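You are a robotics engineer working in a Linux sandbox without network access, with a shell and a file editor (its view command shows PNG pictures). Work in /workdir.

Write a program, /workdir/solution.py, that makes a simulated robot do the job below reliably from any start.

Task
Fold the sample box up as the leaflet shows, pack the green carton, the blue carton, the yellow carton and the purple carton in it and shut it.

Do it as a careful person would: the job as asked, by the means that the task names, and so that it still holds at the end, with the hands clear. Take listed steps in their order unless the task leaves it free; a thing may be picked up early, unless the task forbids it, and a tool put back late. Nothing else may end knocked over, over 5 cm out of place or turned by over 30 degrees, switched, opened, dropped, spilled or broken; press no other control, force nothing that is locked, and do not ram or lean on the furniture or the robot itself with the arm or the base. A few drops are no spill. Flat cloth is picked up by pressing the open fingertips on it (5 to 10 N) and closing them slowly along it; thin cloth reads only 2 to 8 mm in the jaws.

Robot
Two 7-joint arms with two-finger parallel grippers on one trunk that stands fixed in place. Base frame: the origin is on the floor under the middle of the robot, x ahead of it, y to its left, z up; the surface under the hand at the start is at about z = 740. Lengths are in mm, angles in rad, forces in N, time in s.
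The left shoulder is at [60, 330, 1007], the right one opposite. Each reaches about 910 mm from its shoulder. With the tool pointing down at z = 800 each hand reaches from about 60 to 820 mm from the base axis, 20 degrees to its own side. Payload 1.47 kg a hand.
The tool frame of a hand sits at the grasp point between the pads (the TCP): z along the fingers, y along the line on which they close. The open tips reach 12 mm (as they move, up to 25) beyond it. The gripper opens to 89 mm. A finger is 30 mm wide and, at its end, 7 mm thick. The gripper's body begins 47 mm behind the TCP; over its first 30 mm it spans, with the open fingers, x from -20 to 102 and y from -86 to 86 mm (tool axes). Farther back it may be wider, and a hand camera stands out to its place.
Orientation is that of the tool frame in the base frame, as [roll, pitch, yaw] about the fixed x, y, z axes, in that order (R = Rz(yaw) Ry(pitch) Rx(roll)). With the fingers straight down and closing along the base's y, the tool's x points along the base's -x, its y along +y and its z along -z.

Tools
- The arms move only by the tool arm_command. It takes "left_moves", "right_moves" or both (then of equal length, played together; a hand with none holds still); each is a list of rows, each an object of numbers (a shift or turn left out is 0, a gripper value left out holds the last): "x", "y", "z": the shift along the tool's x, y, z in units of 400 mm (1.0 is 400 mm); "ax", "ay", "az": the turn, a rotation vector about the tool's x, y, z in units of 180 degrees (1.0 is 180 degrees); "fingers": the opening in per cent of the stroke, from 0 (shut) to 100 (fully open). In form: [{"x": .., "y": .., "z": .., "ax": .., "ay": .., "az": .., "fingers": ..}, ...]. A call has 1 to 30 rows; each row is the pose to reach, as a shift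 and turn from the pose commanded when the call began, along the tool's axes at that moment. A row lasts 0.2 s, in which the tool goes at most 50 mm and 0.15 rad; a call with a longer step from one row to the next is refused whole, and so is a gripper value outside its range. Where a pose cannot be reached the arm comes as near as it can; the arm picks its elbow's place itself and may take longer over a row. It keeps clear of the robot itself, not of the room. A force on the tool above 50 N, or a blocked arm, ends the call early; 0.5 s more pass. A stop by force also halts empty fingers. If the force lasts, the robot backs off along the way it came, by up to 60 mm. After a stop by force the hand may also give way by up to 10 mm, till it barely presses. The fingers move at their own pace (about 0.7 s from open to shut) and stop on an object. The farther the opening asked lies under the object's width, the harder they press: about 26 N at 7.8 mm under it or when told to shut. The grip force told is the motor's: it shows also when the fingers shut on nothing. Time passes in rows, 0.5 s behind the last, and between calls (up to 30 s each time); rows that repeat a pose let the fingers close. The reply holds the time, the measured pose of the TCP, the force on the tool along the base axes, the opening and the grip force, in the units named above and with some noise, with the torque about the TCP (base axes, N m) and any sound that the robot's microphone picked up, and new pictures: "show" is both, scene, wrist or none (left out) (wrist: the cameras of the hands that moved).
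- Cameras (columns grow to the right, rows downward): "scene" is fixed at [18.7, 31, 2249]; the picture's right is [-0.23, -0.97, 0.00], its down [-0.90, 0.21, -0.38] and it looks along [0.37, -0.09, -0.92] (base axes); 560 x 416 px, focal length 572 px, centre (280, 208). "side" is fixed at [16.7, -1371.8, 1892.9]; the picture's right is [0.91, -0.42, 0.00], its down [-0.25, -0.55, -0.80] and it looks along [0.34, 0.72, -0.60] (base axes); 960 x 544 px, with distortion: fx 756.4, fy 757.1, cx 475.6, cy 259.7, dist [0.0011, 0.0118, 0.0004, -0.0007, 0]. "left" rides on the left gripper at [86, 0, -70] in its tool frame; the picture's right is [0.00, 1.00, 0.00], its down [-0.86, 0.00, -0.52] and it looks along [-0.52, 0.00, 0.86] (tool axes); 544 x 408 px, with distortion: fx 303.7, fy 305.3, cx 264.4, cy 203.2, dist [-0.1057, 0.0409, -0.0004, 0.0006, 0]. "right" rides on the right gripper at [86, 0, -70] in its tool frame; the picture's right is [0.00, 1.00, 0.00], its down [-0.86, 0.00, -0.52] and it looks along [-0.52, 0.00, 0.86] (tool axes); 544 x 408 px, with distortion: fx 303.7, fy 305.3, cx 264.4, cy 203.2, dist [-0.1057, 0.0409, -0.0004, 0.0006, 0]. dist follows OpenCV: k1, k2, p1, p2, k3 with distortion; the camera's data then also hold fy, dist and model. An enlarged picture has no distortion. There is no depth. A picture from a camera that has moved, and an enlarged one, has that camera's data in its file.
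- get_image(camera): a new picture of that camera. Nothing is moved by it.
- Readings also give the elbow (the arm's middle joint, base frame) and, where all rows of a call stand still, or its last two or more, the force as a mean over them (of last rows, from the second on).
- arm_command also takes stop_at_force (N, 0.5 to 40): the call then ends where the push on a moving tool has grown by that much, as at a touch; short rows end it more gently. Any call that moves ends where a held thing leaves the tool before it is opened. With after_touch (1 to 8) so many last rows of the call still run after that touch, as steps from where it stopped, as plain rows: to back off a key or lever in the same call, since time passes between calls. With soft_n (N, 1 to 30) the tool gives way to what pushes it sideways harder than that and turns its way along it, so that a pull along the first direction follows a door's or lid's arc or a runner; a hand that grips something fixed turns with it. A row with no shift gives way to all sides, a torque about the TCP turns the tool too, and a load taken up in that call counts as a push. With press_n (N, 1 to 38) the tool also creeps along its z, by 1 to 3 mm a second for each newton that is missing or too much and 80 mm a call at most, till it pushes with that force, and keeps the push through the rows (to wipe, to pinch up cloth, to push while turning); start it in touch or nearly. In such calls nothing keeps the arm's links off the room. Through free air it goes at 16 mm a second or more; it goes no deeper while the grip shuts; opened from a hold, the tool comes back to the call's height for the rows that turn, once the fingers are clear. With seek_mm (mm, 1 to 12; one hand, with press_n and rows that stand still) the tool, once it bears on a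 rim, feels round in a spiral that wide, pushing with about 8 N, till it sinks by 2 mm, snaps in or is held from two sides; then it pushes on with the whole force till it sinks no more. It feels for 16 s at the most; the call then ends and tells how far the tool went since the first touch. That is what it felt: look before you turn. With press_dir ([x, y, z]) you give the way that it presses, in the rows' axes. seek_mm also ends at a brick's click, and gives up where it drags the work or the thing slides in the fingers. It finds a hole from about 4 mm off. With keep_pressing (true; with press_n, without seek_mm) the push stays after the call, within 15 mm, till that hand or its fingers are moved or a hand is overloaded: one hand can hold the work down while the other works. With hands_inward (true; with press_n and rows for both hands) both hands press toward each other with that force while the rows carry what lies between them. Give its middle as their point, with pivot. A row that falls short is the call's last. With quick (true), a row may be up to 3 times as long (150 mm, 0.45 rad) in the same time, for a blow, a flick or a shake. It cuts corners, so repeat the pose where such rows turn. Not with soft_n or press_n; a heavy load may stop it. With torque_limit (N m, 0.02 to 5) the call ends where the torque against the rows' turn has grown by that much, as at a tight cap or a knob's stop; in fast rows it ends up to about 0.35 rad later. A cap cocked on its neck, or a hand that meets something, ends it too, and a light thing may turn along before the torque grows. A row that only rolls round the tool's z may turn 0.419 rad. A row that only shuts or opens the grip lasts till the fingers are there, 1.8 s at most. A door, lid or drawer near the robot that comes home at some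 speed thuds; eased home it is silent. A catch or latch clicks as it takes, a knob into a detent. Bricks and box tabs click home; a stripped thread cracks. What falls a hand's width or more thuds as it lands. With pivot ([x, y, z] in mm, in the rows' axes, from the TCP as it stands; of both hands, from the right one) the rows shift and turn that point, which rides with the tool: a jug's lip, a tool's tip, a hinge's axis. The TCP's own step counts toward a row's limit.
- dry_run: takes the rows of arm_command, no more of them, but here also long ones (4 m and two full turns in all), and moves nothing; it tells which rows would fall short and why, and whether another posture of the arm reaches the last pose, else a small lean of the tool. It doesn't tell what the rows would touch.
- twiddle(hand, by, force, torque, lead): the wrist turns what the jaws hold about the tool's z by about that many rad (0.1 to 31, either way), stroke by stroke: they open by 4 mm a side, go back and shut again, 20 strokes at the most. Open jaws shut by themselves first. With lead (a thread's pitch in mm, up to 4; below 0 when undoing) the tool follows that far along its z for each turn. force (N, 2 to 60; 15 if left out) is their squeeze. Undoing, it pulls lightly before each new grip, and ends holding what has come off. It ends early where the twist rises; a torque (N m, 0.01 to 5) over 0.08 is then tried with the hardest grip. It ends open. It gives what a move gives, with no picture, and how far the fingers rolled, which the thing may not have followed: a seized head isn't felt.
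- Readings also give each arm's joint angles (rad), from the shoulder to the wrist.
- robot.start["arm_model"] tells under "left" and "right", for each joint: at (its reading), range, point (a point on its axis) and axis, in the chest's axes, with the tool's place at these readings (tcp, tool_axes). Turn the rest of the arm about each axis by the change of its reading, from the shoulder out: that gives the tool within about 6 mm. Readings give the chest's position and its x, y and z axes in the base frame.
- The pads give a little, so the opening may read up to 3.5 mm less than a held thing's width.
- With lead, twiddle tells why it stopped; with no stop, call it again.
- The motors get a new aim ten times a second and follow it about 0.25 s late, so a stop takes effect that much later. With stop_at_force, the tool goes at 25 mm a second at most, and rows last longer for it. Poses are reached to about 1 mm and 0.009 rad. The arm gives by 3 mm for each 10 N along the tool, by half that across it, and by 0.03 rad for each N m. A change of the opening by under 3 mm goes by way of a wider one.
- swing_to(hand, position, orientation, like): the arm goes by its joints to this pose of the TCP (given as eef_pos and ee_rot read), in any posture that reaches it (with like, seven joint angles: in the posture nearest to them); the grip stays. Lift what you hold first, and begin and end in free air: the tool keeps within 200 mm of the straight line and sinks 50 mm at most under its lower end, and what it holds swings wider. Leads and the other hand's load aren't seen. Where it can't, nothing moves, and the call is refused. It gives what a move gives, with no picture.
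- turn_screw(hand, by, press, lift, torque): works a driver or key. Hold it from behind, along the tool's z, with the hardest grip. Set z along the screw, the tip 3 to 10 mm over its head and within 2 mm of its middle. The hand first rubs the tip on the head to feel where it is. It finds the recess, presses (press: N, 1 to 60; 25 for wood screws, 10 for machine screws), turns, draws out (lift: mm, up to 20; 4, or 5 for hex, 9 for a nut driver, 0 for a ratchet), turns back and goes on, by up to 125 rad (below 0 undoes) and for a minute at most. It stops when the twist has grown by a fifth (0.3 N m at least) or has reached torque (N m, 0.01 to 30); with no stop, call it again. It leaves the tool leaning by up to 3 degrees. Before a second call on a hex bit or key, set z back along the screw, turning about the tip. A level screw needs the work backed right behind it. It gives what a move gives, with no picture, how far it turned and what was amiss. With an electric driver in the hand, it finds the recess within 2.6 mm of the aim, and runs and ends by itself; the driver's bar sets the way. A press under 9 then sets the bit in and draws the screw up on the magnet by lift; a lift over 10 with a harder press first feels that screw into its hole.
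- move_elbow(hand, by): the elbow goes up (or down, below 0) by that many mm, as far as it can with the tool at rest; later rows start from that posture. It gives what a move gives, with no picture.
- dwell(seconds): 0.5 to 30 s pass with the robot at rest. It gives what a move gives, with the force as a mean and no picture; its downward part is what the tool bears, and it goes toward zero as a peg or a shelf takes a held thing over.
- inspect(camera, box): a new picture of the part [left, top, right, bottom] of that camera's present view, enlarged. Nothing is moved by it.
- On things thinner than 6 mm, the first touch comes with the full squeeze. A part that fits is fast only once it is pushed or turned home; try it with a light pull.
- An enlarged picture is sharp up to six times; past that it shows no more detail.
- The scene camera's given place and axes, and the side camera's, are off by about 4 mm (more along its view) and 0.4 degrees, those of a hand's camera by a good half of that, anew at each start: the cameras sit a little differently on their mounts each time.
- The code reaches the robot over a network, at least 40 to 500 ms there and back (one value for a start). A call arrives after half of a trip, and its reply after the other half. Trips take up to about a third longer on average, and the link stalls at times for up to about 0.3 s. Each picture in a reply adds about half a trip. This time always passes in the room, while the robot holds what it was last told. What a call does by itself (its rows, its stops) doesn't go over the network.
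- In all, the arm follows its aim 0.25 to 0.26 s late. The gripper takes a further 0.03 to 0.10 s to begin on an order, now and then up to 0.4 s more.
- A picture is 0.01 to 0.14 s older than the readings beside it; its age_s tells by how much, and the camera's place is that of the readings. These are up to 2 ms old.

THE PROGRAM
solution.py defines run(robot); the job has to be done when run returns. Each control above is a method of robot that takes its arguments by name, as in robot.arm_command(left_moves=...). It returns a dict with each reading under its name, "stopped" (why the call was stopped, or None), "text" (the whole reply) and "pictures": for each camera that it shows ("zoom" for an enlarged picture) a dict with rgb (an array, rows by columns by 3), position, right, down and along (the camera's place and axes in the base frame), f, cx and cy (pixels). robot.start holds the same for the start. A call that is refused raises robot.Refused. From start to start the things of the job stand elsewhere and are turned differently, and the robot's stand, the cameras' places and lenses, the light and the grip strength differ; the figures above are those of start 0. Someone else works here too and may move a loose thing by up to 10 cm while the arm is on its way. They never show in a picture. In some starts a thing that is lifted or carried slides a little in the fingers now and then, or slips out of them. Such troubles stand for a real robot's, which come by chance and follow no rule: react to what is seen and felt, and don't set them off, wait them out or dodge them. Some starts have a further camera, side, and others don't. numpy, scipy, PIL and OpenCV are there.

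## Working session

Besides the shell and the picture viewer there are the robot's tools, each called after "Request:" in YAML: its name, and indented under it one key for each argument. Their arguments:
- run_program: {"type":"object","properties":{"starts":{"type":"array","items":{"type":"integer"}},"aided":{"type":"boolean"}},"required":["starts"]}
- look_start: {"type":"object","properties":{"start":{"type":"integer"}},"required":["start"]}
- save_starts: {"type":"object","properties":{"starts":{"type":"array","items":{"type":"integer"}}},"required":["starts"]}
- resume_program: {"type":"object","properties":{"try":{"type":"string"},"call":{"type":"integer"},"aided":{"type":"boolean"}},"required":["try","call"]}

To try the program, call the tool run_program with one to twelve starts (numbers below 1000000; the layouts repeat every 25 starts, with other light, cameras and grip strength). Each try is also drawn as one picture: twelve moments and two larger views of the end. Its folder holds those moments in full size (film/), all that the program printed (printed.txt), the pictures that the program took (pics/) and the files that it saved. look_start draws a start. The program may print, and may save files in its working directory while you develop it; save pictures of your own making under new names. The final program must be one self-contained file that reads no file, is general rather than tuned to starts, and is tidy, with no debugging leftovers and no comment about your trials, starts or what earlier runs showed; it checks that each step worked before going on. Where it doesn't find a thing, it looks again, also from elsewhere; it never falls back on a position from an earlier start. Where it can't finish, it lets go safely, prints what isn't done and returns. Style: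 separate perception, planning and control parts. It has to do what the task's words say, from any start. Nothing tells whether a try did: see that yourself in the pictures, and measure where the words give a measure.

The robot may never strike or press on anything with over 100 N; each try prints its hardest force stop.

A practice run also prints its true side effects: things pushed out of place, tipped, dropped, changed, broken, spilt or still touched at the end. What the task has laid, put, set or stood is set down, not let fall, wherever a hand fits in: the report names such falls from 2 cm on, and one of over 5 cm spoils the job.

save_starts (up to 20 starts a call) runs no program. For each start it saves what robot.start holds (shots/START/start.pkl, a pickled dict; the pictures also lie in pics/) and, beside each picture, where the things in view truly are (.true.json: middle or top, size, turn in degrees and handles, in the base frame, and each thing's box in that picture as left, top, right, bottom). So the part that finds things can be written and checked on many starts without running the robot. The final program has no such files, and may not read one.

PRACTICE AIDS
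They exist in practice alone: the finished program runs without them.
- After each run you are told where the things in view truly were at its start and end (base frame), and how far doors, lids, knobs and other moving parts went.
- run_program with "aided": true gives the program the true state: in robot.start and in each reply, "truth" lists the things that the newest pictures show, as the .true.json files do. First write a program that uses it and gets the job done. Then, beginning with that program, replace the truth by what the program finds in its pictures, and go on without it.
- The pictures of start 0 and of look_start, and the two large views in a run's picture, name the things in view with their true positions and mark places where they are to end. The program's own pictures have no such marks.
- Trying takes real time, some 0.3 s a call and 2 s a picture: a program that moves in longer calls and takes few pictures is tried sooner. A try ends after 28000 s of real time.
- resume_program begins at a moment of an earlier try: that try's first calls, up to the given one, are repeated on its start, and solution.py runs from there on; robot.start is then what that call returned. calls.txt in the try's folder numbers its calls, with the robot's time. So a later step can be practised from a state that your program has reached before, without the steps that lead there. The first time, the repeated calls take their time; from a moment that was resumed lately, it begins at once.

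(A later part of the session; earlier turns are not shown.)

```bash
cd /workdir; ls; ls dev; ls runs 2>/dev/null | tail -20; wc -l dev/p*.py; mkdir -p dev/old57 && cp dev/p*.py dev/hooks.py dev/old57/
```

```text
__pycache__
dev
pics
runs
shots
solution.py
start0
b.sh
core.py
core_old.py
dbg.py
e1.py
e1_full.py
ed.py
hooks.py
kin.py
lg.sh
lib.py
lib0.py
m1.png
m2.png
model.py
mont.py
old46
old48
old56
orth.py
ortho5.png
p1_geometry.py
p2_model.py
p3_see.py
p4_plan.py
p5_control.py
p6_job.py
pic.py
rl.py
rl.sh
rx.py
see.py
sk.py
t_cal.py
util.py
x_roll.py
056_start22
056_start23
056_start3
056_start30
056_start34
056_start43
056_start44
056_start49
057_start17
057_start22
057_start25
057_start26
057_start27
057_start29
057_start31
057_start32
057_start33
057_start35
057_start36
057_start44
  129 dev/p1_geometry.py
   70 dev/p2_model.py
  337 dev/p3_see.py
  202 dev/p4_plan.py
  556 dev/p5_control.py
  409 dev/p6_job.py
    7 dev/pic.py
 1710 total
```

```bash
cd /workdir; cat dev/lg.sh dev/b.sh dev/rl.py dev/pic.py dev/ed.py; cat dev/p1_geometry.py dev/p2_model.py
```

```text
# usage: lg.sh run 'from' 'to'   prints a part of the log, shortened
awk -v a="$2" -v b="${3:-zzzz}" '$0~a{p=1} p&&$0~b&&!($0~a){exit} p' /workdir/runs/$1/log.txt | sed 's/ q \[[^]]*\]//g; s/ n [0-9]* sh/ sh/; s/ st 0.0[0-9]* db.....//; s/; the commanded pose.*//; s/  */ /g; s/\[ /[/g' | cut -c1-${W:-190}
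# usage: b.sh [final | STOP_AT MAX_TRIES]
cd /workdir; cat dev/p[1-6]_*.py > solution.py
if [ "$1" != final ]; then cat dev/hooks.py >> solution.py; echo "STOP_AT='$1'; MAX_TRIES=${2:-3}" >> solution.py; fi
python3 -m py_compile solution.py
import sys,glob,re
for r in sorted(glob.glob('/workdir/runs/%s*'%sys.argv[1])):
    print(r.split('/')[-1],end='')
    for l in open(r+'/log.txt'):
        l=re.sub(r'\s+',' ',l).replace('[ ','[')
        if re.search(sys.argv[2],l) and ' tip ' in l:
            print('\n ',re.findall(r'[LR] tip .*?(?= q )',l)[-1][6:],end=''); on=True
        elif ' tip ' in l: on=False
        elif 'ANG' in l and on: print(' |',re.sub(r' ls=.* rfe=\S+','',l.split('ANG')[1]) if 'fw=' in l else l.split('ANG')[1],end='')
        elif 'heard' in l and on: print(' CLICK',end='')
    print()
# pic.py scale cols run:n ...   montage of the program's pictures by call number
exec(open('/workdir/dev/lib.py').read())
from mont import mont
fs=[]
for a in sys.argv[3:]:
    r,n=a.split(':'); fs.append(run_views(r)[1][int(n)][0])
mont(fs,'/tmp/m.png',int(sys.argv[2]),float(sys.argv[1]))
def sub(f,a,b,n=1):
    f='/workdir/dev/'+f; s=open(f).read(); assert s.count(a)==n,(f,a,s.count(a)); open(f,'w').write(s.replace(a,b))
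def between(f,a,b,new):
    f='/workdir/dev/'+f; s=open(f).read(); assert s.count(a)==1,(f,a,s.count(a)); i=s.index(a); j=s.index(b,i+len(a)) if b else len(s); open(f,'w').write(s[:i]+new+s[j:])
P1,P2,P3,P4,P5,P6='p1_geometry.py','p2_model.py','p3_see.py','p4_plan.py','p5_control.py','p6_job.py'
import contextlib
import itertools
import math
import re
from functools import partial

import cv2
import numpy as np
from scipy.optimize import least_squares
from scipy.spatial.transform import Rotation

# =============================================================================
# Geometry
# =============================================================================

TABLE_Z = 740.0
STROKE = 88.9
FINGER_WIDTH = 30.0
HANDS = ("left", "right")
SIGN = {"left": -1, "right": 1}
OTHER = {"left": "right", "right": "left"}
X, Y, Z = np.eye(3)


class Trouble(Exception):
    """A step did not work and could not be put right."""


class Setback(Trouble):
    """A step was cut short and may be begun again."""


def vec(*v):
    return np.array(v, float).ravel()


def unit(v):
    v = np.asarray(v, float)
    return v / np.linalg.norm(v)


def sind(a):
    return math.sin(math.radians(a))


def cosd(a):
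    return math.cos(math.radians(a))


def wrap(a, period=360.0):
    return (a + period / 2) % period - period / 2


def rot(axis, degrees):
    return Rotation.from_rotvec(unit(axis) * math.radians(degrees)).as_matrix()


def rot_z(degrees):
    c, s = cosd(degrees), sind(degrees)
    return np.array([[c, -s, 0], [s, c, 0], [0, 0, 1.0]])


def tool_axes(fingers, camera):
    """Tool orientation from the way the fingers point and the side the camera is on."""
    z = unit(fingers)
    x = unit(vec(camera) - z * (vec(camera) @ z))
    return np.column_stack([x, np.cross(z, x), z])


def leaning(way, degrees, camera):
    """Fingers down, the wrist leaning that way."""
    return tool_axes(-unit(way) * sind(degrees) - Z * cosd(degrees), camera)


def azimuth(v):
    return math.degrees(math.atan2(v[1], v[0]))


def cuboid(low, high):
    return np.array(list(itertools.product(*zip(low, high))), float)


def tip_reach(width):
    """How far the fingertips stand beyond the TCP at this opening."""
    return math.sqrt(55.0 ** 2 - (width / 2 - 9.0) ** 2) - 30.0


class Pose:
    """A TCP pose in the base frame, with an opening in mm (None keeps the last)."""

    def __init__(self, p, R, width=None):
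        self.p, self.R, self.width = vec(p), R, width

    def shifted(self, *d):
        return Pose(self.p + vec(*d), self.R, self.width)

    def at_least(self, height):
        """The same pose, raised if need be till the fingertips are this high over the table."""
        return self.shifted(0, 0, max(0.0, TABLE_Z + height + tip_reach(0) - self.p[2]))

    def opened(self, width):
        return Pose(self.p, self.R, width)


class Frame:
    """An upright frame on the table top."""

    def __init__(self, x, y, yaw):
        self.x, self.y, self.yaw = float(x), float(y), float(yaw)
        self.origin, self.R = vec(x, y, TABLE_Z), rot_z(yaw)

    def to_base(self, points):
        return np.asarray(points, float) @ self.R.T + self.origin

    def from_base(self, points):
        return (np.asarray(points, float) - self.origin) @ self.R

    def moved(self, dx, dy, turn):
        return Frame(self.x + dx, self.y + dy, self.yaw + turn)

    def tip(self, point, axes, width, pad=None, corner=None):
        """The pose that puts the middle between the fingertips at a point of this frame. With pad it
        is the finger that lies in that direction, with corner the tip's corner in that direction."""
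        p = vec(point) - axes[:, 2] * tip_reach(width)
        if pad is not None:
            p -= axes[:, 1] * np.sign(axes[:, 1] @ vec(pad)) * width / 2
        if corner is not None:
            p -= axes[:, 0] * np.sign(axes[:, 0] @ vec(corner)) * FINGER_WIDTH / 2
        return Pose(self.to_base(p), self.R @ axes, width)

# =============================================================================
# The box and the cartons
# =============================================================================
# Box frame: origin under the middle of the floor, X to the right, Y toward the lid, Z up.

CARD = 3.0
MIDDLE = vec(0, 47, 0)
CARTON = vec(40, 70, 21)


def both_halves(points):
    return points + [(-x, y) for x, y in points[::-1]]


def panel_table():
    """name: (parent, point on the hinge, way from the hinge to the free edge, outline when flat)"""
    panels = {
        "floor": (None, (0, 0, 0), (0, 1, 0), both_halves([(106.5, -59), (106.5, 59)])),
        "front": ("floor", (0, -59, 1.5), (0, -1, 0), both_halves([(108.1, -94), (108.1, -59)])),
        "top": ("front", (0, -94, 1.5), (0, -1, 0), both_halves([(103.6, -100.8), (103.6, -94)])),
        "inner": ("top", (0, -100.8, 1.5), (0, -1, 0), both_halves([(100.7, -133.7), (103.4, -100.8)])),
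        "back": ("floor", (0, 59, 1.5), (0, 1, 0), both_halves([(106.5, 59), (106.5, 94.1)])),
        "lid": ("back", (0, 94.1, 1.5), (0, 1, 0), both_halves([(103, 94.1), (103, 202.1)])),
        "flap": ("lid", (0, 202.1, 1.5), (0, 1, 0), both_halves([(97.5, 202.1), (85.3, 229.2)])),
    }
    for hand, s in SIGN.items():
        half = {
            "side": ("floor", (106.5, 0, 1.5), (1, 0, 0), [(106.5, -56), (141.6, -56), (141.6, 56), (106.5, 56)]),
            "back ear": (hand + " side", (0, 55.6, 1.5), (0, 1, 0),
                         [(110.2, 55.6), (139.6, 55.6), (139.6, 78.6), (129.5, 98.5), (110.2, 98.5)]),
            "front ear": (hand + " side", (0, -55.6, 1.5), (0, -1, 0),
                          [(110.2, -55.6), (139.6, -55.6), (139.6, -79.6), (129.5, -100), (110.2, -100)]),
            "tab": ("inner", (0, -133.7, 1.5), (0, -1, 0),
                    [(40.9, -133.6), (76.4, -133.6), (73.8, -136.7), (43.6, -136.7)]),
            "wing": ("lid", (102, 0, 1.5), (1, 0, 0),
                     [(102, 101), (107.2, 102), (111.3, 104.5), (118.2, 111.3), (123.7, 120), (129, 130.3),
                      (129, 185.6), (102, 196.3)]),
        }
        for name, (parent, hinge, out, outline) in half.items():
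            panels[f"{hand} {name}"] = (parent, vec(hinge) * (s, 1, 1), vec(out) * (s, 1, 1),
                                        [(s * x, y) for x, y in outline])
    return panels


PANELS = panel_table()


def slab(outline, height):
    return np.array([(x, y, z) for z in (0.0, height) for x, y in outline])


def box_solids(frame, folds):
    """The corners of every panel in the base frame, for these fold angles in degrees."""
    placed = {None: (frame.R, frame.origin)}
    solids = {}
    for name, (parent, hinge, out, outline) in PANELS.items():
        R, p = placed[parent]
        if folds.get(name):
            turn = rot(np.cross(out, (0, 0, 1)), folds[name])
            R, p = R @ turn, p + R @ (vec(hinge) - turn @ vec(hinge))
        placed[name] = R, p
        solids[name] = slab(outline, CARD) @ R.T + p
    return solids


def carton_solid(frame, size=CARTON):
    w, l, h = size / (2, 2, 1)
    return frame.to_base(slab([(-w, -l), (w, -l), (w, l), (-w, l)], h))
```

```bash
cd /workdir; cat dev/p5_control.py
```

```text
# =============================================================================
# Control
# =============================================================================

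class Kinematics:
    """Joint angles of one arm for a pose, with the elbow kept up."""

    def __init__(self, model, chest, chest_axes):
        self.at, self.range = vec(*model["at"]), np.array(model["range"])
        self.points = np.array(model["point"]) @ chest_axes + chest
        self.axes = np.array(model["axis"]) @ chest_axes
        self.tcp = np.array(model["tcp"]) @ chest_axes + chest
        self.tool = (np.array(model["tool_axes"]) @ chest_axes).T

    def forward(self, q):
        p, R = self.tcp, self.tool
        for i in range(6, -1, -1):
            turn = Rotation.from_rotvec(unit(self.axes[i]) * (q[i] - self.at[i])).as_matrix()
            p, R = self.points[i] + turn @ (p - self.points[i]), turn @ R
        return p, R

    def inverse(self, pose):
        def error(q):
            p, R = self.forward(q)
            return np.r_[p - pose.p, 200 * Rotation.from_matrix(R @ pose.R.T).as_rotvec(), 5 * q[2]]

        return least_squares(error, vec(0, 0, 0, 1.8, 0, 1.2, 0), bounds=self.range.T).x


class Arms:
    """Moves the hands through absolute poses and keeps the latest readings."""

    def __init__(self, robot):
        start = robot.start
        self.robot, self.reading, self.clicks = robot, dict(start), 0
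        self.kinematics = {h: Kinematics(start["arm_model"][h], vec(*start["chest position"]),
                                         np.array(start["chest axes"])) for h in HANDS}
        self.aim = {h: self.pose(h) for h in HANDS}

    def pose(self, hand):
        R = Rotation.from_euler("xyz", self.reading[hand + "_ee_rot"]).as_matrix()
        return Pose(self.reading[hand + "_eef_pos"], R)

    def force(self, hand):
        return vec(*self.reading[hand + "_force"])

    def width(self, hand):
        return self.reading[hand + "_width"]

    def fingertip(self, hand, pad=None):
        pose, width = self.pose(hand), self.width(hand)
        p = pose.p + pose.R[:, 2] * tip_reach(width)
        if pad is not None:
            p += pose.R[:, 1] * np.sign(pose.R[:, 1] @ vec(pad)) * width / 2
        return p

    def solids(self, looking):
        """Rough shapes of what may hide the bench from a hand's camera."""
        solids = []
        for hand in HANDS:
            pose, gap, tip = self.pose(hand), self.width(hand) / 2, tip_reach(self.width(hand))
            shapes = [np.vstack([cuboid((-15, gap, tip), (15, gap + 7, tip)),
                                 cuboid((-17, gap, tip - 45), (17, gap + 22, tip - 45))]),
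                      np.vstack([cuboid((-19, gap, tip - 35), (19, gap + 24, tip - 35)),
                                 cuboid((-20, 12, -47), (20, gap / 2 + 55, -47))])]
            shapes += [shape * (1, -1, 1) for shape in shapes]
            if hand != looking:
                shapes += [cuboid((-45, -55, -z - 50), (45, 55, -z)) for z in range(47, 250, 50)]
                shapes += [cuboid((0, -22, -115), (108, 22, -50)), cuboid((-55, -18, -118), (0, 18, -72))]
                forearm = np.linspace(pose.p - WRIST * pose.R[:, 2], self.reading[hand + "_elbow"], 6)
                solids += [cuboid(p - 55, p + 55) for p in forearm]
            solids += [pose.p + shape @ pose.R.T for shape in shapes]
        return solids

    def take(self, reply):
        self.reading.update(reply)
        self.clicks += sum(line.count("click") for line in re.findall(r"heard.*", reply["text"]))
        return reply

    def wait(self, seconds):
        self.take(self.robot.dwell(seconds=seconds))

    def swing(self, hand, pose):
        """Go by the joints, into the elbow-up posture. Returns whether the robot agreed."""
        try:
            self.take(self.robot.swing_to(hand=hand, position=pose.p.tolist(),
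                                          orientation=Rotation.from_matrix(pose.R).as_euler("xyz").tolist(),
                                          like=self.kinematics[hand].inverse(pose).tolist()))
        except self.robot.Refused:
            return False
        self.aim[hand] = pose.opened(None)
        self.trim(hand)
        return True

    def move(self, paths, step=48.0, rest=0, carrying=False, **options):
        """Play {hand: pose or list of poses} together, at most step mm a row, and rest for some rows.
        Card that springs out from between the fingers ends a call and resets both aims; unless
        something is being carried, the move then goes on. Returns whether a wanted touch ended it."""
        rows = self._rows(paths, step, rest)
        while any(rows.values()):
            part = {h: r[:30] for h, r in rows.items()}
            moves = {h + "_moves": [self._row(self.aim[h], pose) for pose in r] for h, r in part.items()}
            reply = self.take(self.robot.arm_command(**moves, **options))
            if reply["stopped"]:
                if "as much as was asked" in reply["stopped"]:
                    self.trim(*rows)
                    return True
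                meant = dict(self.aim)
                self.settle(*HANDS)
                if carrying or "left the tool" not in reply["stopped"]:
                    raise Setback(reply["stopped"])
                done = int(re.search(r"row (\d+)", reply["text"]).group(1))
                left = {h: r[min(done, len(r) - 1):] for h, r in rows.items()}
                for hand in set(HANDS) - set(rows):
                    self.move({hand: meant[hand]}, step=8)
            elif "out of reach" in reply["text"]:
                self.settle(*rows)
                raise Setback("a hand could not reach its place")
            else:
                self.aim.update({h: r[-1] for h, r in part.items()})
                left = {h: r[30:] for h, r in rows.items()}
            rows = self._rows(left, step + 0.01, 0)
        return False

    def settle(self, *hands):
        """Take the measured pose as the commanded one."""
        self.aim.update({h: self.pose(h) for h in hands})

    def trim(self, *hands):
        """Correct the aim of a hand at rest by its readings; a turn within the arm's accuracy is ignored."""
        for hand in hands:
            pose, aim = self.pose(hand), self.aim[hand]
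            astray = Rotation.from_matrix(pose.R @ aim.R.T).magnitude() > 0.011
            self.aim[hand] = Pose(pose.p, pose.R if astray else aim.R)

    def _rows(self, paths, step, rest):
        paths = {h: p if isinstance(p, list) else [p] for h, p in paths.items()}
        last = {h: self.aim[h] for h in paths}
        rows = {h: [] for h in paths}
        for i in range(max(map(len, paths.values()), default=0)):
            goal = {h: p[min(i, len(p) - 1)] for h, p in paths.items()}
            turns = {h: Rotation.from_matrix(last[h].R.T @ goal[h].R).as_rotvec() for h in paths}
            count = max(1, *(math.ceil(max(np.linalg.norm(goal[h].p - last[h].p) / step,
                                           np.linalg.norm(turns[h]) / 0.145) - 1e-6) for h in paths))
            for h in paths:
                for k in np.arange(1, count + 1) / count:
                    rows[h].append(Pose(last[h].p + k * (goal[h].p - last[h].p),
                                        last[h].R @ Rotation.from_rotvec(k * turns[h]).as_matrix(), goal[h].width))
            last = goal
        return {h: r + r[-1:] * rest for h, r in rows.items()}

    @staticmethod
    def _row(origin, pose):
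        shift = origin.R.T @ (pose.p - origin.p) / 400
        turn = Rotation.from_matrix(origin.R.T @ pose.R).as_rotvec() / math.pi
        row = dict(zip(("x", "y", "z", "ax", "ay", "az"), np.r_[shift, turn].tolist()))
        if pose.width is not None:
            row["fingers"] = float(np.clip(100 * pose.width / STROKE, 0, 100))
        return row


class Hold:
    """Shut fingers that press a panel on the bench. The aim lies deeper by what the arm gives."""

    def __init__(self, box, at, axes):
        self.box, self.at, self.axes, self.load = box, at, axes, 0.0

    def pose(self, load, height=0.0):
        give = vec(0, -0.17, -0.58) - 0.27 * self.axes[:, 2] * (1, 1, 0)
        return self.box.tip(vec(*self.at, CARD + 9 * abs(self.axes[2, 0]) + height) + load * give, self.axes, 0)


class Hands(Arms):
    """Going about over the bench, holding the box down, sliding it, and carrying cartons."""

    def __init__(self, robot):
        super().__init__(robot)
        self.holds, self.load = {}, None

    def route(self, hand, goal, clearance):
        """Up, across with the fingertips this high, and down; the wrist turns the way it can."""
        up, over = self.aim[hand].opened(None).at_least(clearance), goal.at_least(clearance)
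        turn = wrap(azimuth(wrist_offset(hand, over)) - azimuth(wrist_offset(hand, up))) \
            + heading(hand, over) - heading(hand, up)
        half = rot_z(turn / 2) @ up.R
        tilt = Rotation.from_matrix(rot_z(-turn / 2) @ over.R @ half.T).as_rotvec()
        middle = Pose((up.p + over.p) / 2, Rotation.from_rotvec(tilt / 2).as_matrix() @ half, goal.width)
        return [up, middle, over, goal]

    def travel(self, goals, clearance=110, carrying=False):
        """Go to these poses; the last of the way down to the bench is felt for."""
        above = {h: goal.at_least(40) for h, goal in goals.items()}
        self.move({h: self.route(h, goal, clearance) for h, goal in above.items()}, rest=1, carrying=carrying)
        if any(np.linalg.norm(self.pose(h).p - goal.p) > 12 for h, goal in above.items()):
            raise Setback("a hand did not get where it was sent")
        self.trim(*goals)
        if any(above[h].p[2] > goal.p[2] for h, goal in goals.items()) and self.move(goals, step=5, stop_at_force=7):
            raise Setback("the fingers came down on something")

    def resting(self, hand):
        return np.linalg.norm(self.aim[hand].p - rest_pose(hand).p) < 20

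    def retire(self, *hands):
        """Let go and wait aside. An arm that is twisted, or can't get there straight, goes by its joints."""
        for hand in hands:
            self.release(hand)
        with contextlib.suppress(Setback):
            self.move({h: self.route(h, rest_pose(h), 175) for h in hands if not self.resting(h)})
        for hand in hands:
            twisted = abs(self.reading[hand + "_joint angles"][2]) > 0.9 and not self.holds and not self.load
            if twisted or not self.resting(hand):
                with contextlib.suppress(Setback):
                    self.move({hand: self.aim[hand].at_least(175)})
                self.swing(hand, rest_pose(hand))
        if not all(map(self.resting, hands)):
            raise Setback("a hand can't get out of the way")

    def back_off(self):
        """After a setback: put a carton back, ease off the box, open the hands a little and lift them."""
        with contextlib.suppress(Setback):
            if self.load and self._has(self.load[0]):
                grip, floor, trail = self.load
                self.move({grip.hand: self.aim[grip.hand].at_least(CARRY_HEIGHT)}, step=20)
                self.carry(grip, trail[::-1])
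                self.put(grip, trail[0], floor, grip.gap)
        self.load = None
        for hand in HANDS:
            with contextlib.suppress(Setback):
                self.release(hand)
                self.move({hand: self.aim[hand].opened(self.width(hand) + 12)})
                self.move({hand: self.aim[hand].at_least(90)}, step=12)
        with contextlib.suppress(Setback):
            self.retire(*HANDS)

    def hold(self, hand, hold, force, clearance):
        self.release(hand)
        self.travel({hand: hold.pose(0, 11)}, clearance)
        self.holds[hand], hold.load = hold, 0.7 * force
        self.move({hand: [hold.pose(0), hold.pose(hold.load)]}, step=5, rest=2)
        self.bear(hand, force)

    def bear(self, hand, force):
        hold = self.holds[hand]
        hold.load = min(hold.load + force - self.force(hand)[2], force + 12)
        self.move({hand: hold.pose(hold.load)}, step=4, rest=2)

    def holds_at(self, hand, at):
        return hand in self.holds and self.holds[hand].at == at

    def release(self, hand):
        if hand in self.holds:
            hold = self.holds.pop(hand)
            self.move({hand: [hold.pose(0), hold.pose(0, 12)]}, step=6)

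    def slide(self, drag, clearance):
        first, last = drag.frames[0], drag.frames[-1]
        self.travel({h: drag.pose(h, first, 12, 8) for h in HANDS}, clearance)
        self.move({h: [drag.pose(h, first, gap, -0.7) for gap in (12, -7)] for h in HANDS}, step=4, rest=2)
        pushes = [self.force(h) @ first.R @ out for h, (_, out) in drag.grips.items()]
        if min(pushes) < 4:
            raise Setback("the box is not between the hands")
        self.move({h: [drag.pose(h, frame, -7, 0.5) for frame in drag.frames] for h in HANDS}, step=25)
        self.move({h: [drag.pose(h, last, 1, 0.5), drag.pose(h, last, 10, 1)] for h in HANDS}, step=25)

    def tow(self, tow, clearance):
        hand, first, last = tow.hand, tow.frames[0], tow.frames[-1]
        self.travel({hand: tow.pose(first, 30)}, clearance)
        self.move({hand: tow.pose(first, 5)}, rest=1)
        if self.width(hand) < 6.5:
            raise Setback("the front wall is not between the fingers")
        self.move({hand: [tow.pose(frame, 5) for frame in tow.frames]}, step=20, rest=1, carrying=True)
        self.move({hand: tow.pose(last, 24)})
        self.move({hand: tow.pose(last, 24, 25)}, step=15)

    def pick(self, grip, carton, floor):
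        hand = grip.hand
        self.travel({hand: grip.pose(carton, floor, grip.gap)}, 60)
        self.move({hand: grip.pose(carton, floor, -8)}, rest=1)
        self._check_held(grip)
        self.load = grip, floor, [carton]
        self.move({hand: grip.pose(carton, CARRY_HEIGHT, -8)}, step=20, carrying=True)
        self._check_held(grip)

    def _has(self, grip):
        return -4.5 < self.width(grip.hand) - grip.span < 2.2

    def _check_held(self, grip):
        if not self._has(grip):
            raise Setback("the carton is not in the fingers")

    def carry(self, grip, frames):
        for frame in frames:
            self.travel({grip.hand: grip.pose(frame, CARRY_HEIGHT, -8)}, 0, carrying=True)
            self._check_held(grip)
            self.load[2].append(frame)

    def put(self, grip, frame, floor, gap):
        """Set the carton down and let go. If it meets something on the way, lift it and return False."""
        hand, down = grip.hand, grip.pose(frame, floor - 0.5, -8)
        self.move({hand: down}, step=4, carrying=True, stop_at_force=5)
        if self.pose(hand).p[2] > down.p[2] + 11:
            self.move({hand: grip.pose(frame, CARRY_HEIGHT, -8)}, step=20, carrying=True)
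            return False
        self.load = None
        self.move({hand: self.aim[hand].opened(grip.span + gap)})
        self.move({hand: self.aim[hand].at_least(50)}, step=20)
        return True


class Folder(Hands):
    """The strokes that fold the box, in its frame. A crease keeps about half of the angle that it
    is bent to, so panels are folded well past where they are to stay."""

    def push_edge(self, hand, box, pad, out, force):
        """Press a pad on a cut edge with this force; pad(depth) is its pose. Returns the depth."""
        self.move({hand: [pad(-9), pad(force)]}, step=4, rest=2)
        return force + np.clip(force - self.force(hand) @ box.R @ out, -3, 3)

    def pry(self, hand, box, hinge, out, length, camera):
        """Lift a flat panel: the pad on its edge takes it up by friction."""
        def pad(distance, z):
            return box.tip(vec(*hinge, z) + out * distance, leaning(out, 6, camera), 45, out)

        self.travel({hand: pad(length + 9, 8)})
        depth = self.push_edge(hand, box, lambda d: pad(length - d, -0.4), out, 12)
        self.move({hand: [pad(length * cosd(a) - depth, length * sind(a) - 3 * sind(a) ** 2 - 0.3)
                          for a in range(0, 57, 4)] + [pad(length - 6, 0.77 * length)]}, step=4)

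    def fold_over(self, hand, box, hinge, out, radius, camera, angle, seconds, approach):
        """Get under a raised panel, take it over to this angle and keep it there for a while."""
        def pad(distance, z):
            return box.tip(vec(*hinge, z) + out * distance, leaning(out, 6, camera), 45, out)

        if approach:
            self.travel({hand: pad(radius + 16, 40)})
        arc = [pad(radius * cosd(a) + 1.5 * sind(a), 1.5 + radius * sind(a) - 1.5 * cosd(a))
               for a in np.linspace(22, angle, 16)]
        self.move({hand: [pad(radius + 14, 25), pad(radius + 14, 3), pad(radius + 3, 3)] + arc}, step=8)
        self.wait(seconds)
        way_out = [(-0.8, 0.8), (-0.3, 1.2), (0.5, 1.3), (1, 2.5)][angle < 150:]
        self.move({hand: [pad(radius * d, radius * z) for d, z in way_out]}, step=12)

    def fold_ear(self, hand, box, end):
        """Sweep an ear round to the inside and pinch it against its side wall. Returns whether it gave way."""
        def pad(x, y, z=9, width=32):
            return box.tip((SIGN[hand] * x, end * y, z), leaning(X, 0, Y), width, -SIGN[hand] * X)

        way = ((148, 62), (143, 81), (131, 94, 8), (105, 95, 7), (92, 88), (82, 76, 13), (77, 66, 17), (77, 52, 20), (77, 26))
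        self.travel({hand: pad(148, 38)}, 60)
        self.move({hand: [pad(*p) for p in way]}, step=9)
        free = np.linalg.norm(self.force(hand)) < 6
        if free:
            self.move({hand: [pad(109 - w, 26, 9, w) for w in (27, 21.5, 16, 11)]}, rest=3)
            self.move({hand: [pad(109 - w, 26, 9, w) for w in (16, 21.5, 27, 32)]}, step=15)
        self.move({hand: pad(77, 26, 60)}, step=15)
        return free

    def raise_front(self, box):
        """From beyond the bench's edge, stand the front wall up and bend its top inward."""
        def pad(y, z, lean=15):
            return box.tip((45, y, z), leaning(-Y, lean, X), 56, -Y)

        self.travel({"right": pad(-143, 12)})
        self.move({"right": [pad(-142, 2), pad(-139, -7), pad(-131, -7)]}, step=4, rest=1)
        way = ((-129.5, 2), (-126, 12), (-121, 21), (-113, 31), (-102, 41), (-88, 49), (-74, 55, 10), (-58, 59, 5),
               (-45, 58, 0), (-35, 51, 0), (-28, 43, 0), (-25, 37, 0))
        self.move({"right": [pad(*p) for p in way]}, step=7, rest=4)
        self.move({"right": [pad(-30, 50, 0), pad(-45, 66, 0), pad(-75, 72, 0), pad(-90, 100, 0)]}, step=15)

    def roll_front(self, box, curled):
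        """Hook the inner wall down, pinch it to the front wall while lifting its tabs over the floor, and
        push them into the slots. A wall curled by an earlier go is stood up first. Returns whether the walls met."""
        def pad(y, z, width=50, lean=28):
            return box.tip((50, y, z), leaning(-Y, lean, -X), width, Y)

        if curled:
            way = ((-78, 54, 36), (-50, 53, 36), (-30, 50, 36), (-30, 39, 34, 20), (-30, 29, 33, 8), (-31, 20, 33, -2),
                   (-33, 12, 35, -15))
        else:
            way = ((-100, 62), (-75, 66), (-56, 66), (-40, 60), (-29, 50), (-24, 38, 46, 22), (-24, 29, 44, 10),
                   (-26, 20, 44, -2), (-30, 11, 42, -15))
        self.travel({"right": pad(*way[0])})
        self.move({"right": [pad(*p) for p in way[1:]] + [pad(-35, 5, 38, -15)]}, step=5, rest=2)
        for y, z in ((-55, 14), (-55, 17), (-55, 20), (-56, 23), (-60, 19), (-66, 16)):
            self.move({"right": pad(y, z, 0, -15)}, step=5, rest=2)
            if self.width("right") < 15:
                break
        clicks, met = self.clicks, 8 < self.width("right") < 15
        for z in range(9, -8, -4) if met else ():
            self.move({"right": pad(-56, z, 0, 0)}, step=4, rest=2)
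            if self.clicks > clicks or self.force("right")[2] > 36 or self.fingertip("right")[2] < TABLE_Z + 4.5:
                break
        self.move({"right": self.aim["right"].opened(self.width("right") + 12)})
        self.move({"right": [pad(-45, z, 22 if met else 44, 0) for z in (10, 70)]}, step=15)
        return met

    def seat_front(self, box):
        """Press the top of the front wall square."""
        def tips(z):
            return box.tip((50, -54, z), leaning(X, 0, -X), 0)

        self.travel({"right": tips(46)}, 60)
        for z in (35, 31, 28):
            self.move({"right": tips(z)}, step=3, rest=2)
            if self.force("right")[2] > 23:
                break
        self.move({"right": tips(50)}, step=8)

    def pry_lid(self, box):
        """Lift lid and back wall together by the far edge of the right wing."""
        out, camera, radius = rot_z(-12) @ Y, rot_z(-12) @ X, 133.8

        def pad(x, y, z, lean=0):
            return box.tip((x, y, z), leaning(out, lean, camera), 50, out, -X)

        def on_edge(angle, depth, dz):
            return pad(111 - 0.25 * max(depth, 0), 59 + radius * cosd(angle) - depth, radius * sind(angle) + dz,
                       6 * max(0, 1 - angle / 50))

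        self.travel({"right": on_edge(0, -9, 8)})
        depth = self.push_edge("right", box, lambda d: on_edge(0, d, -1.5), out, 9)
        self.move({"right": [on_edge(a, depth * (1 - a / 100), -18 * (a / 90) ** 2)
                             for a in (0, 1, 3, 6, 10, 15, 20, 26, 32, 38, 44, 50, 58, 66, 74, 82)]}, step=20, rest=2)
        self.move({"right": [pad(110, 130, 95), pad(112, 160, 80), pad(185, 165, 85)]}, step=35)

    def raise_back(self, box, edge):
        """Stand the lid up, draw the back wall upright by the flap, then lay the lid out flat with
        the flap held upright, which creases it. Returns whether the flap stayed between the fingers."""
        def pad(y, z, width, lean=0):
            return box.tip((70, y, z), leaning(-Y, lean, X), width, Y)

        def pinch(z):
            self.move({"right": [pad(62, z, w) for w in (60, 40, 20, 8, 0) if w < self.width("right") + 2]}, rest=3)
            return self.width("right") > 1.8

        sweep = [(222, 72), (195, 76), (172, 92), (148, 106), (120, 118), (90, 123), (62, 124)]
        first = max(0, sum(y > edge[0] + 38 for y, _ in sweep[:5]) - 1)
        self.travel({"right": pad(*sweep[first], 85)}, 175)
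        self.move({"right": [pad(y, z, 85) for y, z in sweep[first + 1:]]}, step=25, rest=1)
        if not pinch(124):
            return False
        self.move({"right": pad(40, 124, 0, 10)}, step=3, rest=10, press_n=7, press_dir=[0, 0, -1])
        self.trim("right")
        self.move({"right": self.aim["right"].opened(14)})
        self.move({"right": pad(62, 132, 40)}, step=12, rest=1)
        self.trim("right")
        if not pinch(132):
            return False
        radii = {a: 141 - 17 * sind(a) ** 2 for a in range(77, -1, -11)}
        self.move({"right": [pad(59 + r * cosd(a), 9 + r * sind(a), 0) for a, r in radii.items()]}, step=30, rest=1)
        held = self.width("right") > 1.8
        self.move({"right": self.aim["right"].opened(14)})
        return held

    def crease_flap(self, box):
        """Tip the flap, which stands between the fingers, over a little further."""
        def pad(angle, radius, width=45, lean=6, x=35):
            point = (x, 202.1 + radius * cosd(angle) + 1.5 * sind(angle), 1.5 + radius * sind(angle) - 1.5 * cosd(angle))
            return box.tip(point, leaning(Y, lean, X), width, Y)

        self.move({"right": [pad(90, 8, 15, 0, 70), pad(90, 14, 30, 0, 70), pad(90, 18, 45, 0, 70), pad(90, 18)]}, step=15)
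        self.move({"right": [pad(a, 22) for a in np.linspace(100, 128, 4)]}, step=8, rest=1)
        self.move({"right": [pad(100, 24), pad(70, 28), pad(50, 36), pad(80, 65)]}, step=12)


class Closer:
    """Shuts the lid with the right hand, while the left keeps the box from sliding."""

    ACROSS, GAP, AJAR = 22, 38.0, 21

    def __init__(self, hands, box, edge):
        self.hands, self.box, self.edge = hands, box, edge
        self.first = max(16, azimuth(edge - (59, 0)) - 20)

    def spanning(self, far, near, shift=0.0):
        """The pose with the two fingertips at these Y and Z."""
        lean = azimuth(far - near)
        return self.box.tip((self.ACROSS, far[0] + shift, far[1]), leaning(-Y, lean, X), np.linalg.norm(far - near), Y)

    def on_lid(self, opening, near, shift=0.0):
        """The near fingertip at this Y and Z, the far one on top of the lid."""
        offset = vec(near) - lid_point(0, -1.5, opening)
        along, under = offset @ (-cosd(opening), sind(opening)), offset @ (-sind(opening), -cosd(opening))
        far = lid_point(along - math.sqrt(self.GAP ** 2 - under ** 2), -1.5, opening)
        return self.spanning(far, vec(near), shift)

    def front_stop(self, y):
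        return self.box.tip((-15, y, 26), rot(X, 12) @ leaning(-X, 25, -Y), 0, corner=Y)

    def back_stop(self, y):
        return self.box.tip((self.ACROSS + 12, y, 14), leaning(-X, 30, Y), 0, corner=-Y)

    def behind(self, angle):
        """The far fingertip behind the lid, at this angle about the foot of the back wall."""
        point = (self.ACROSS, 52.5 + 141 * cosd(angle) + angle / 18.75, 141 * sind(angle) - 12.5 - angle / 15)
        return self.box.tip(point, leaning(Y, 6 * max(0, 1 - angle / 50), X), 80, Y)

    def approach(self):
        """Bring the right hand down clear of the lid's edge, and the left one near the front wall."""
        clear = max(0, self.edge[0] + 31 - 52.5 - 141 * cosd(self.first))
        self.hands.travel({"right": self.behind(self.first).shifted(self.box.R @ Y * clear),
                           "left": self.front_stop(-71).shifted(self.box.R @ (-20, 0, 30))}, max(110, self.edge[1] + 45))

    def swing_over(self):
        """Bring the lid over from behind till it is just ajar and the wings are inside the walls. The
        finger slides outward on the way, which draws the back wall upright."""
        def over(opening):
            far = lid_point(np.interp(opening, (40, 80), (96, 86)), -1.5, opening)
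            return self.spanning(far, far - (62, 0))

        hands, arc = self.hands, [a for a in (20, 25, 32, 40, 48, 56, 64, 72, 80, 86) if a > self.first]
        hands.move({"left": [self.front_stop(-70), self.front_stop(-62)],
                    "right": [hands.aim["right"], self.behind(self.first)]}, step=6)
        hands.move({"right": [self.behind(a) for a in arc]}, step=22, rest=1)
        for openings in ((80, 70, 60, 50, 40), (30, self.AJAR)):
            hands.move({"right": [over(e) for e in openings]}, step=12, rest=2)
            if np.linalg.norm(hands.force("right")) > 9:
                hands.move({"right": [over(e) for e in (50, 65, 80)] + [over(80).shifted(0, 0, 45)]}, step=12)
                raise Setback("the lid is caught on its way down")

    def back_up(self):
        """Move the left hand from the front wall round to the back wall."""
        hands, box = self.hands, self.box
        out = self.front_stop(-72).shifted(box.R @ (-5, 0, 4))
        aside = box.tip((-230, -20, 170), leaning(X, 0, X), 0)
        behind = [self.back_stop(y).shifted(box.R @ (x, 0, z)) for x, y, z in ((-184, 110, 116), (-74, 85, 36), (0, 72, 0))]
        hands.move({"left": [out, out.shifted(box.R @ (-100, -8, 80)), aside] + behind}, rest=1)
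        hands.trim("left")
        hands.move({"left": self.back_stop(60.5)}, step=4, rest=1)

    def tuck(self):
        """Bend the flap in with the near finger, lower it behind the front wall and press the lid home."""
        hands, box, ajar = self.hands, self.box, self.AJAR
        far = lid_point(70, -1.5, ajar)
        hands.move({"right": [self.spanning(far, lid_point(146, 0, ajar)), self.spanning(far, lid_point(135, 18, ajar)),
                              self.on_lid(ajar, lid_point(122, 18, ajar))]}, step=8, rest=1)
        shift, flap = 2.0, lid_point(103.5, 18, ajar)
        for _ in range(3):
            hands.move({"right": self.on_lid(ajar, flap, shift), "left": self.back_stop(58.5)}, step=4, rest=2)
            pushed_back = box.from_base(hands.fingertip("left"))[1] - FINGER_WIDTH / 2 - 60.5
            lack = flap[0] + pushed_back - box.from_base(hands.fingertip("right", box.R @ -Y))[1]
            if abs(lack) < 1:
                break
            shift += np.clip(lack, -4, 5)
        hands.move({"right": [self.on_lid(e, lid_point(103.5, 18, e), shift) for e in (16, 12.5)]}, step=4, rest=1)
        for opening, near in ((9, (-47, 41)), (6, (-54, 41.5)), (3, (-57, 45)), (0, (-57, 47))):
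            pushing = opening > 7
            hands.move({"right": self.on_lid(opening, near, shift * pushing),
                        "left": self.back_stop(58.5 if pushing else 60)}, step=4, rest=2)
            if hands.force("right")[2] > 14:
                break
        hands.wait(4)
        hands.move({"right": hands.aim["right"].shifted(0, 0, 25)}, step=5)
        away = [self.back_stop(y).shifted(box.R @ (x, 0, z)) for x, y, z in ((0, 75, 0), (-94, 90, 86), (-230, 60, 150))]
        hands.move({"left": away}, step=25)
```

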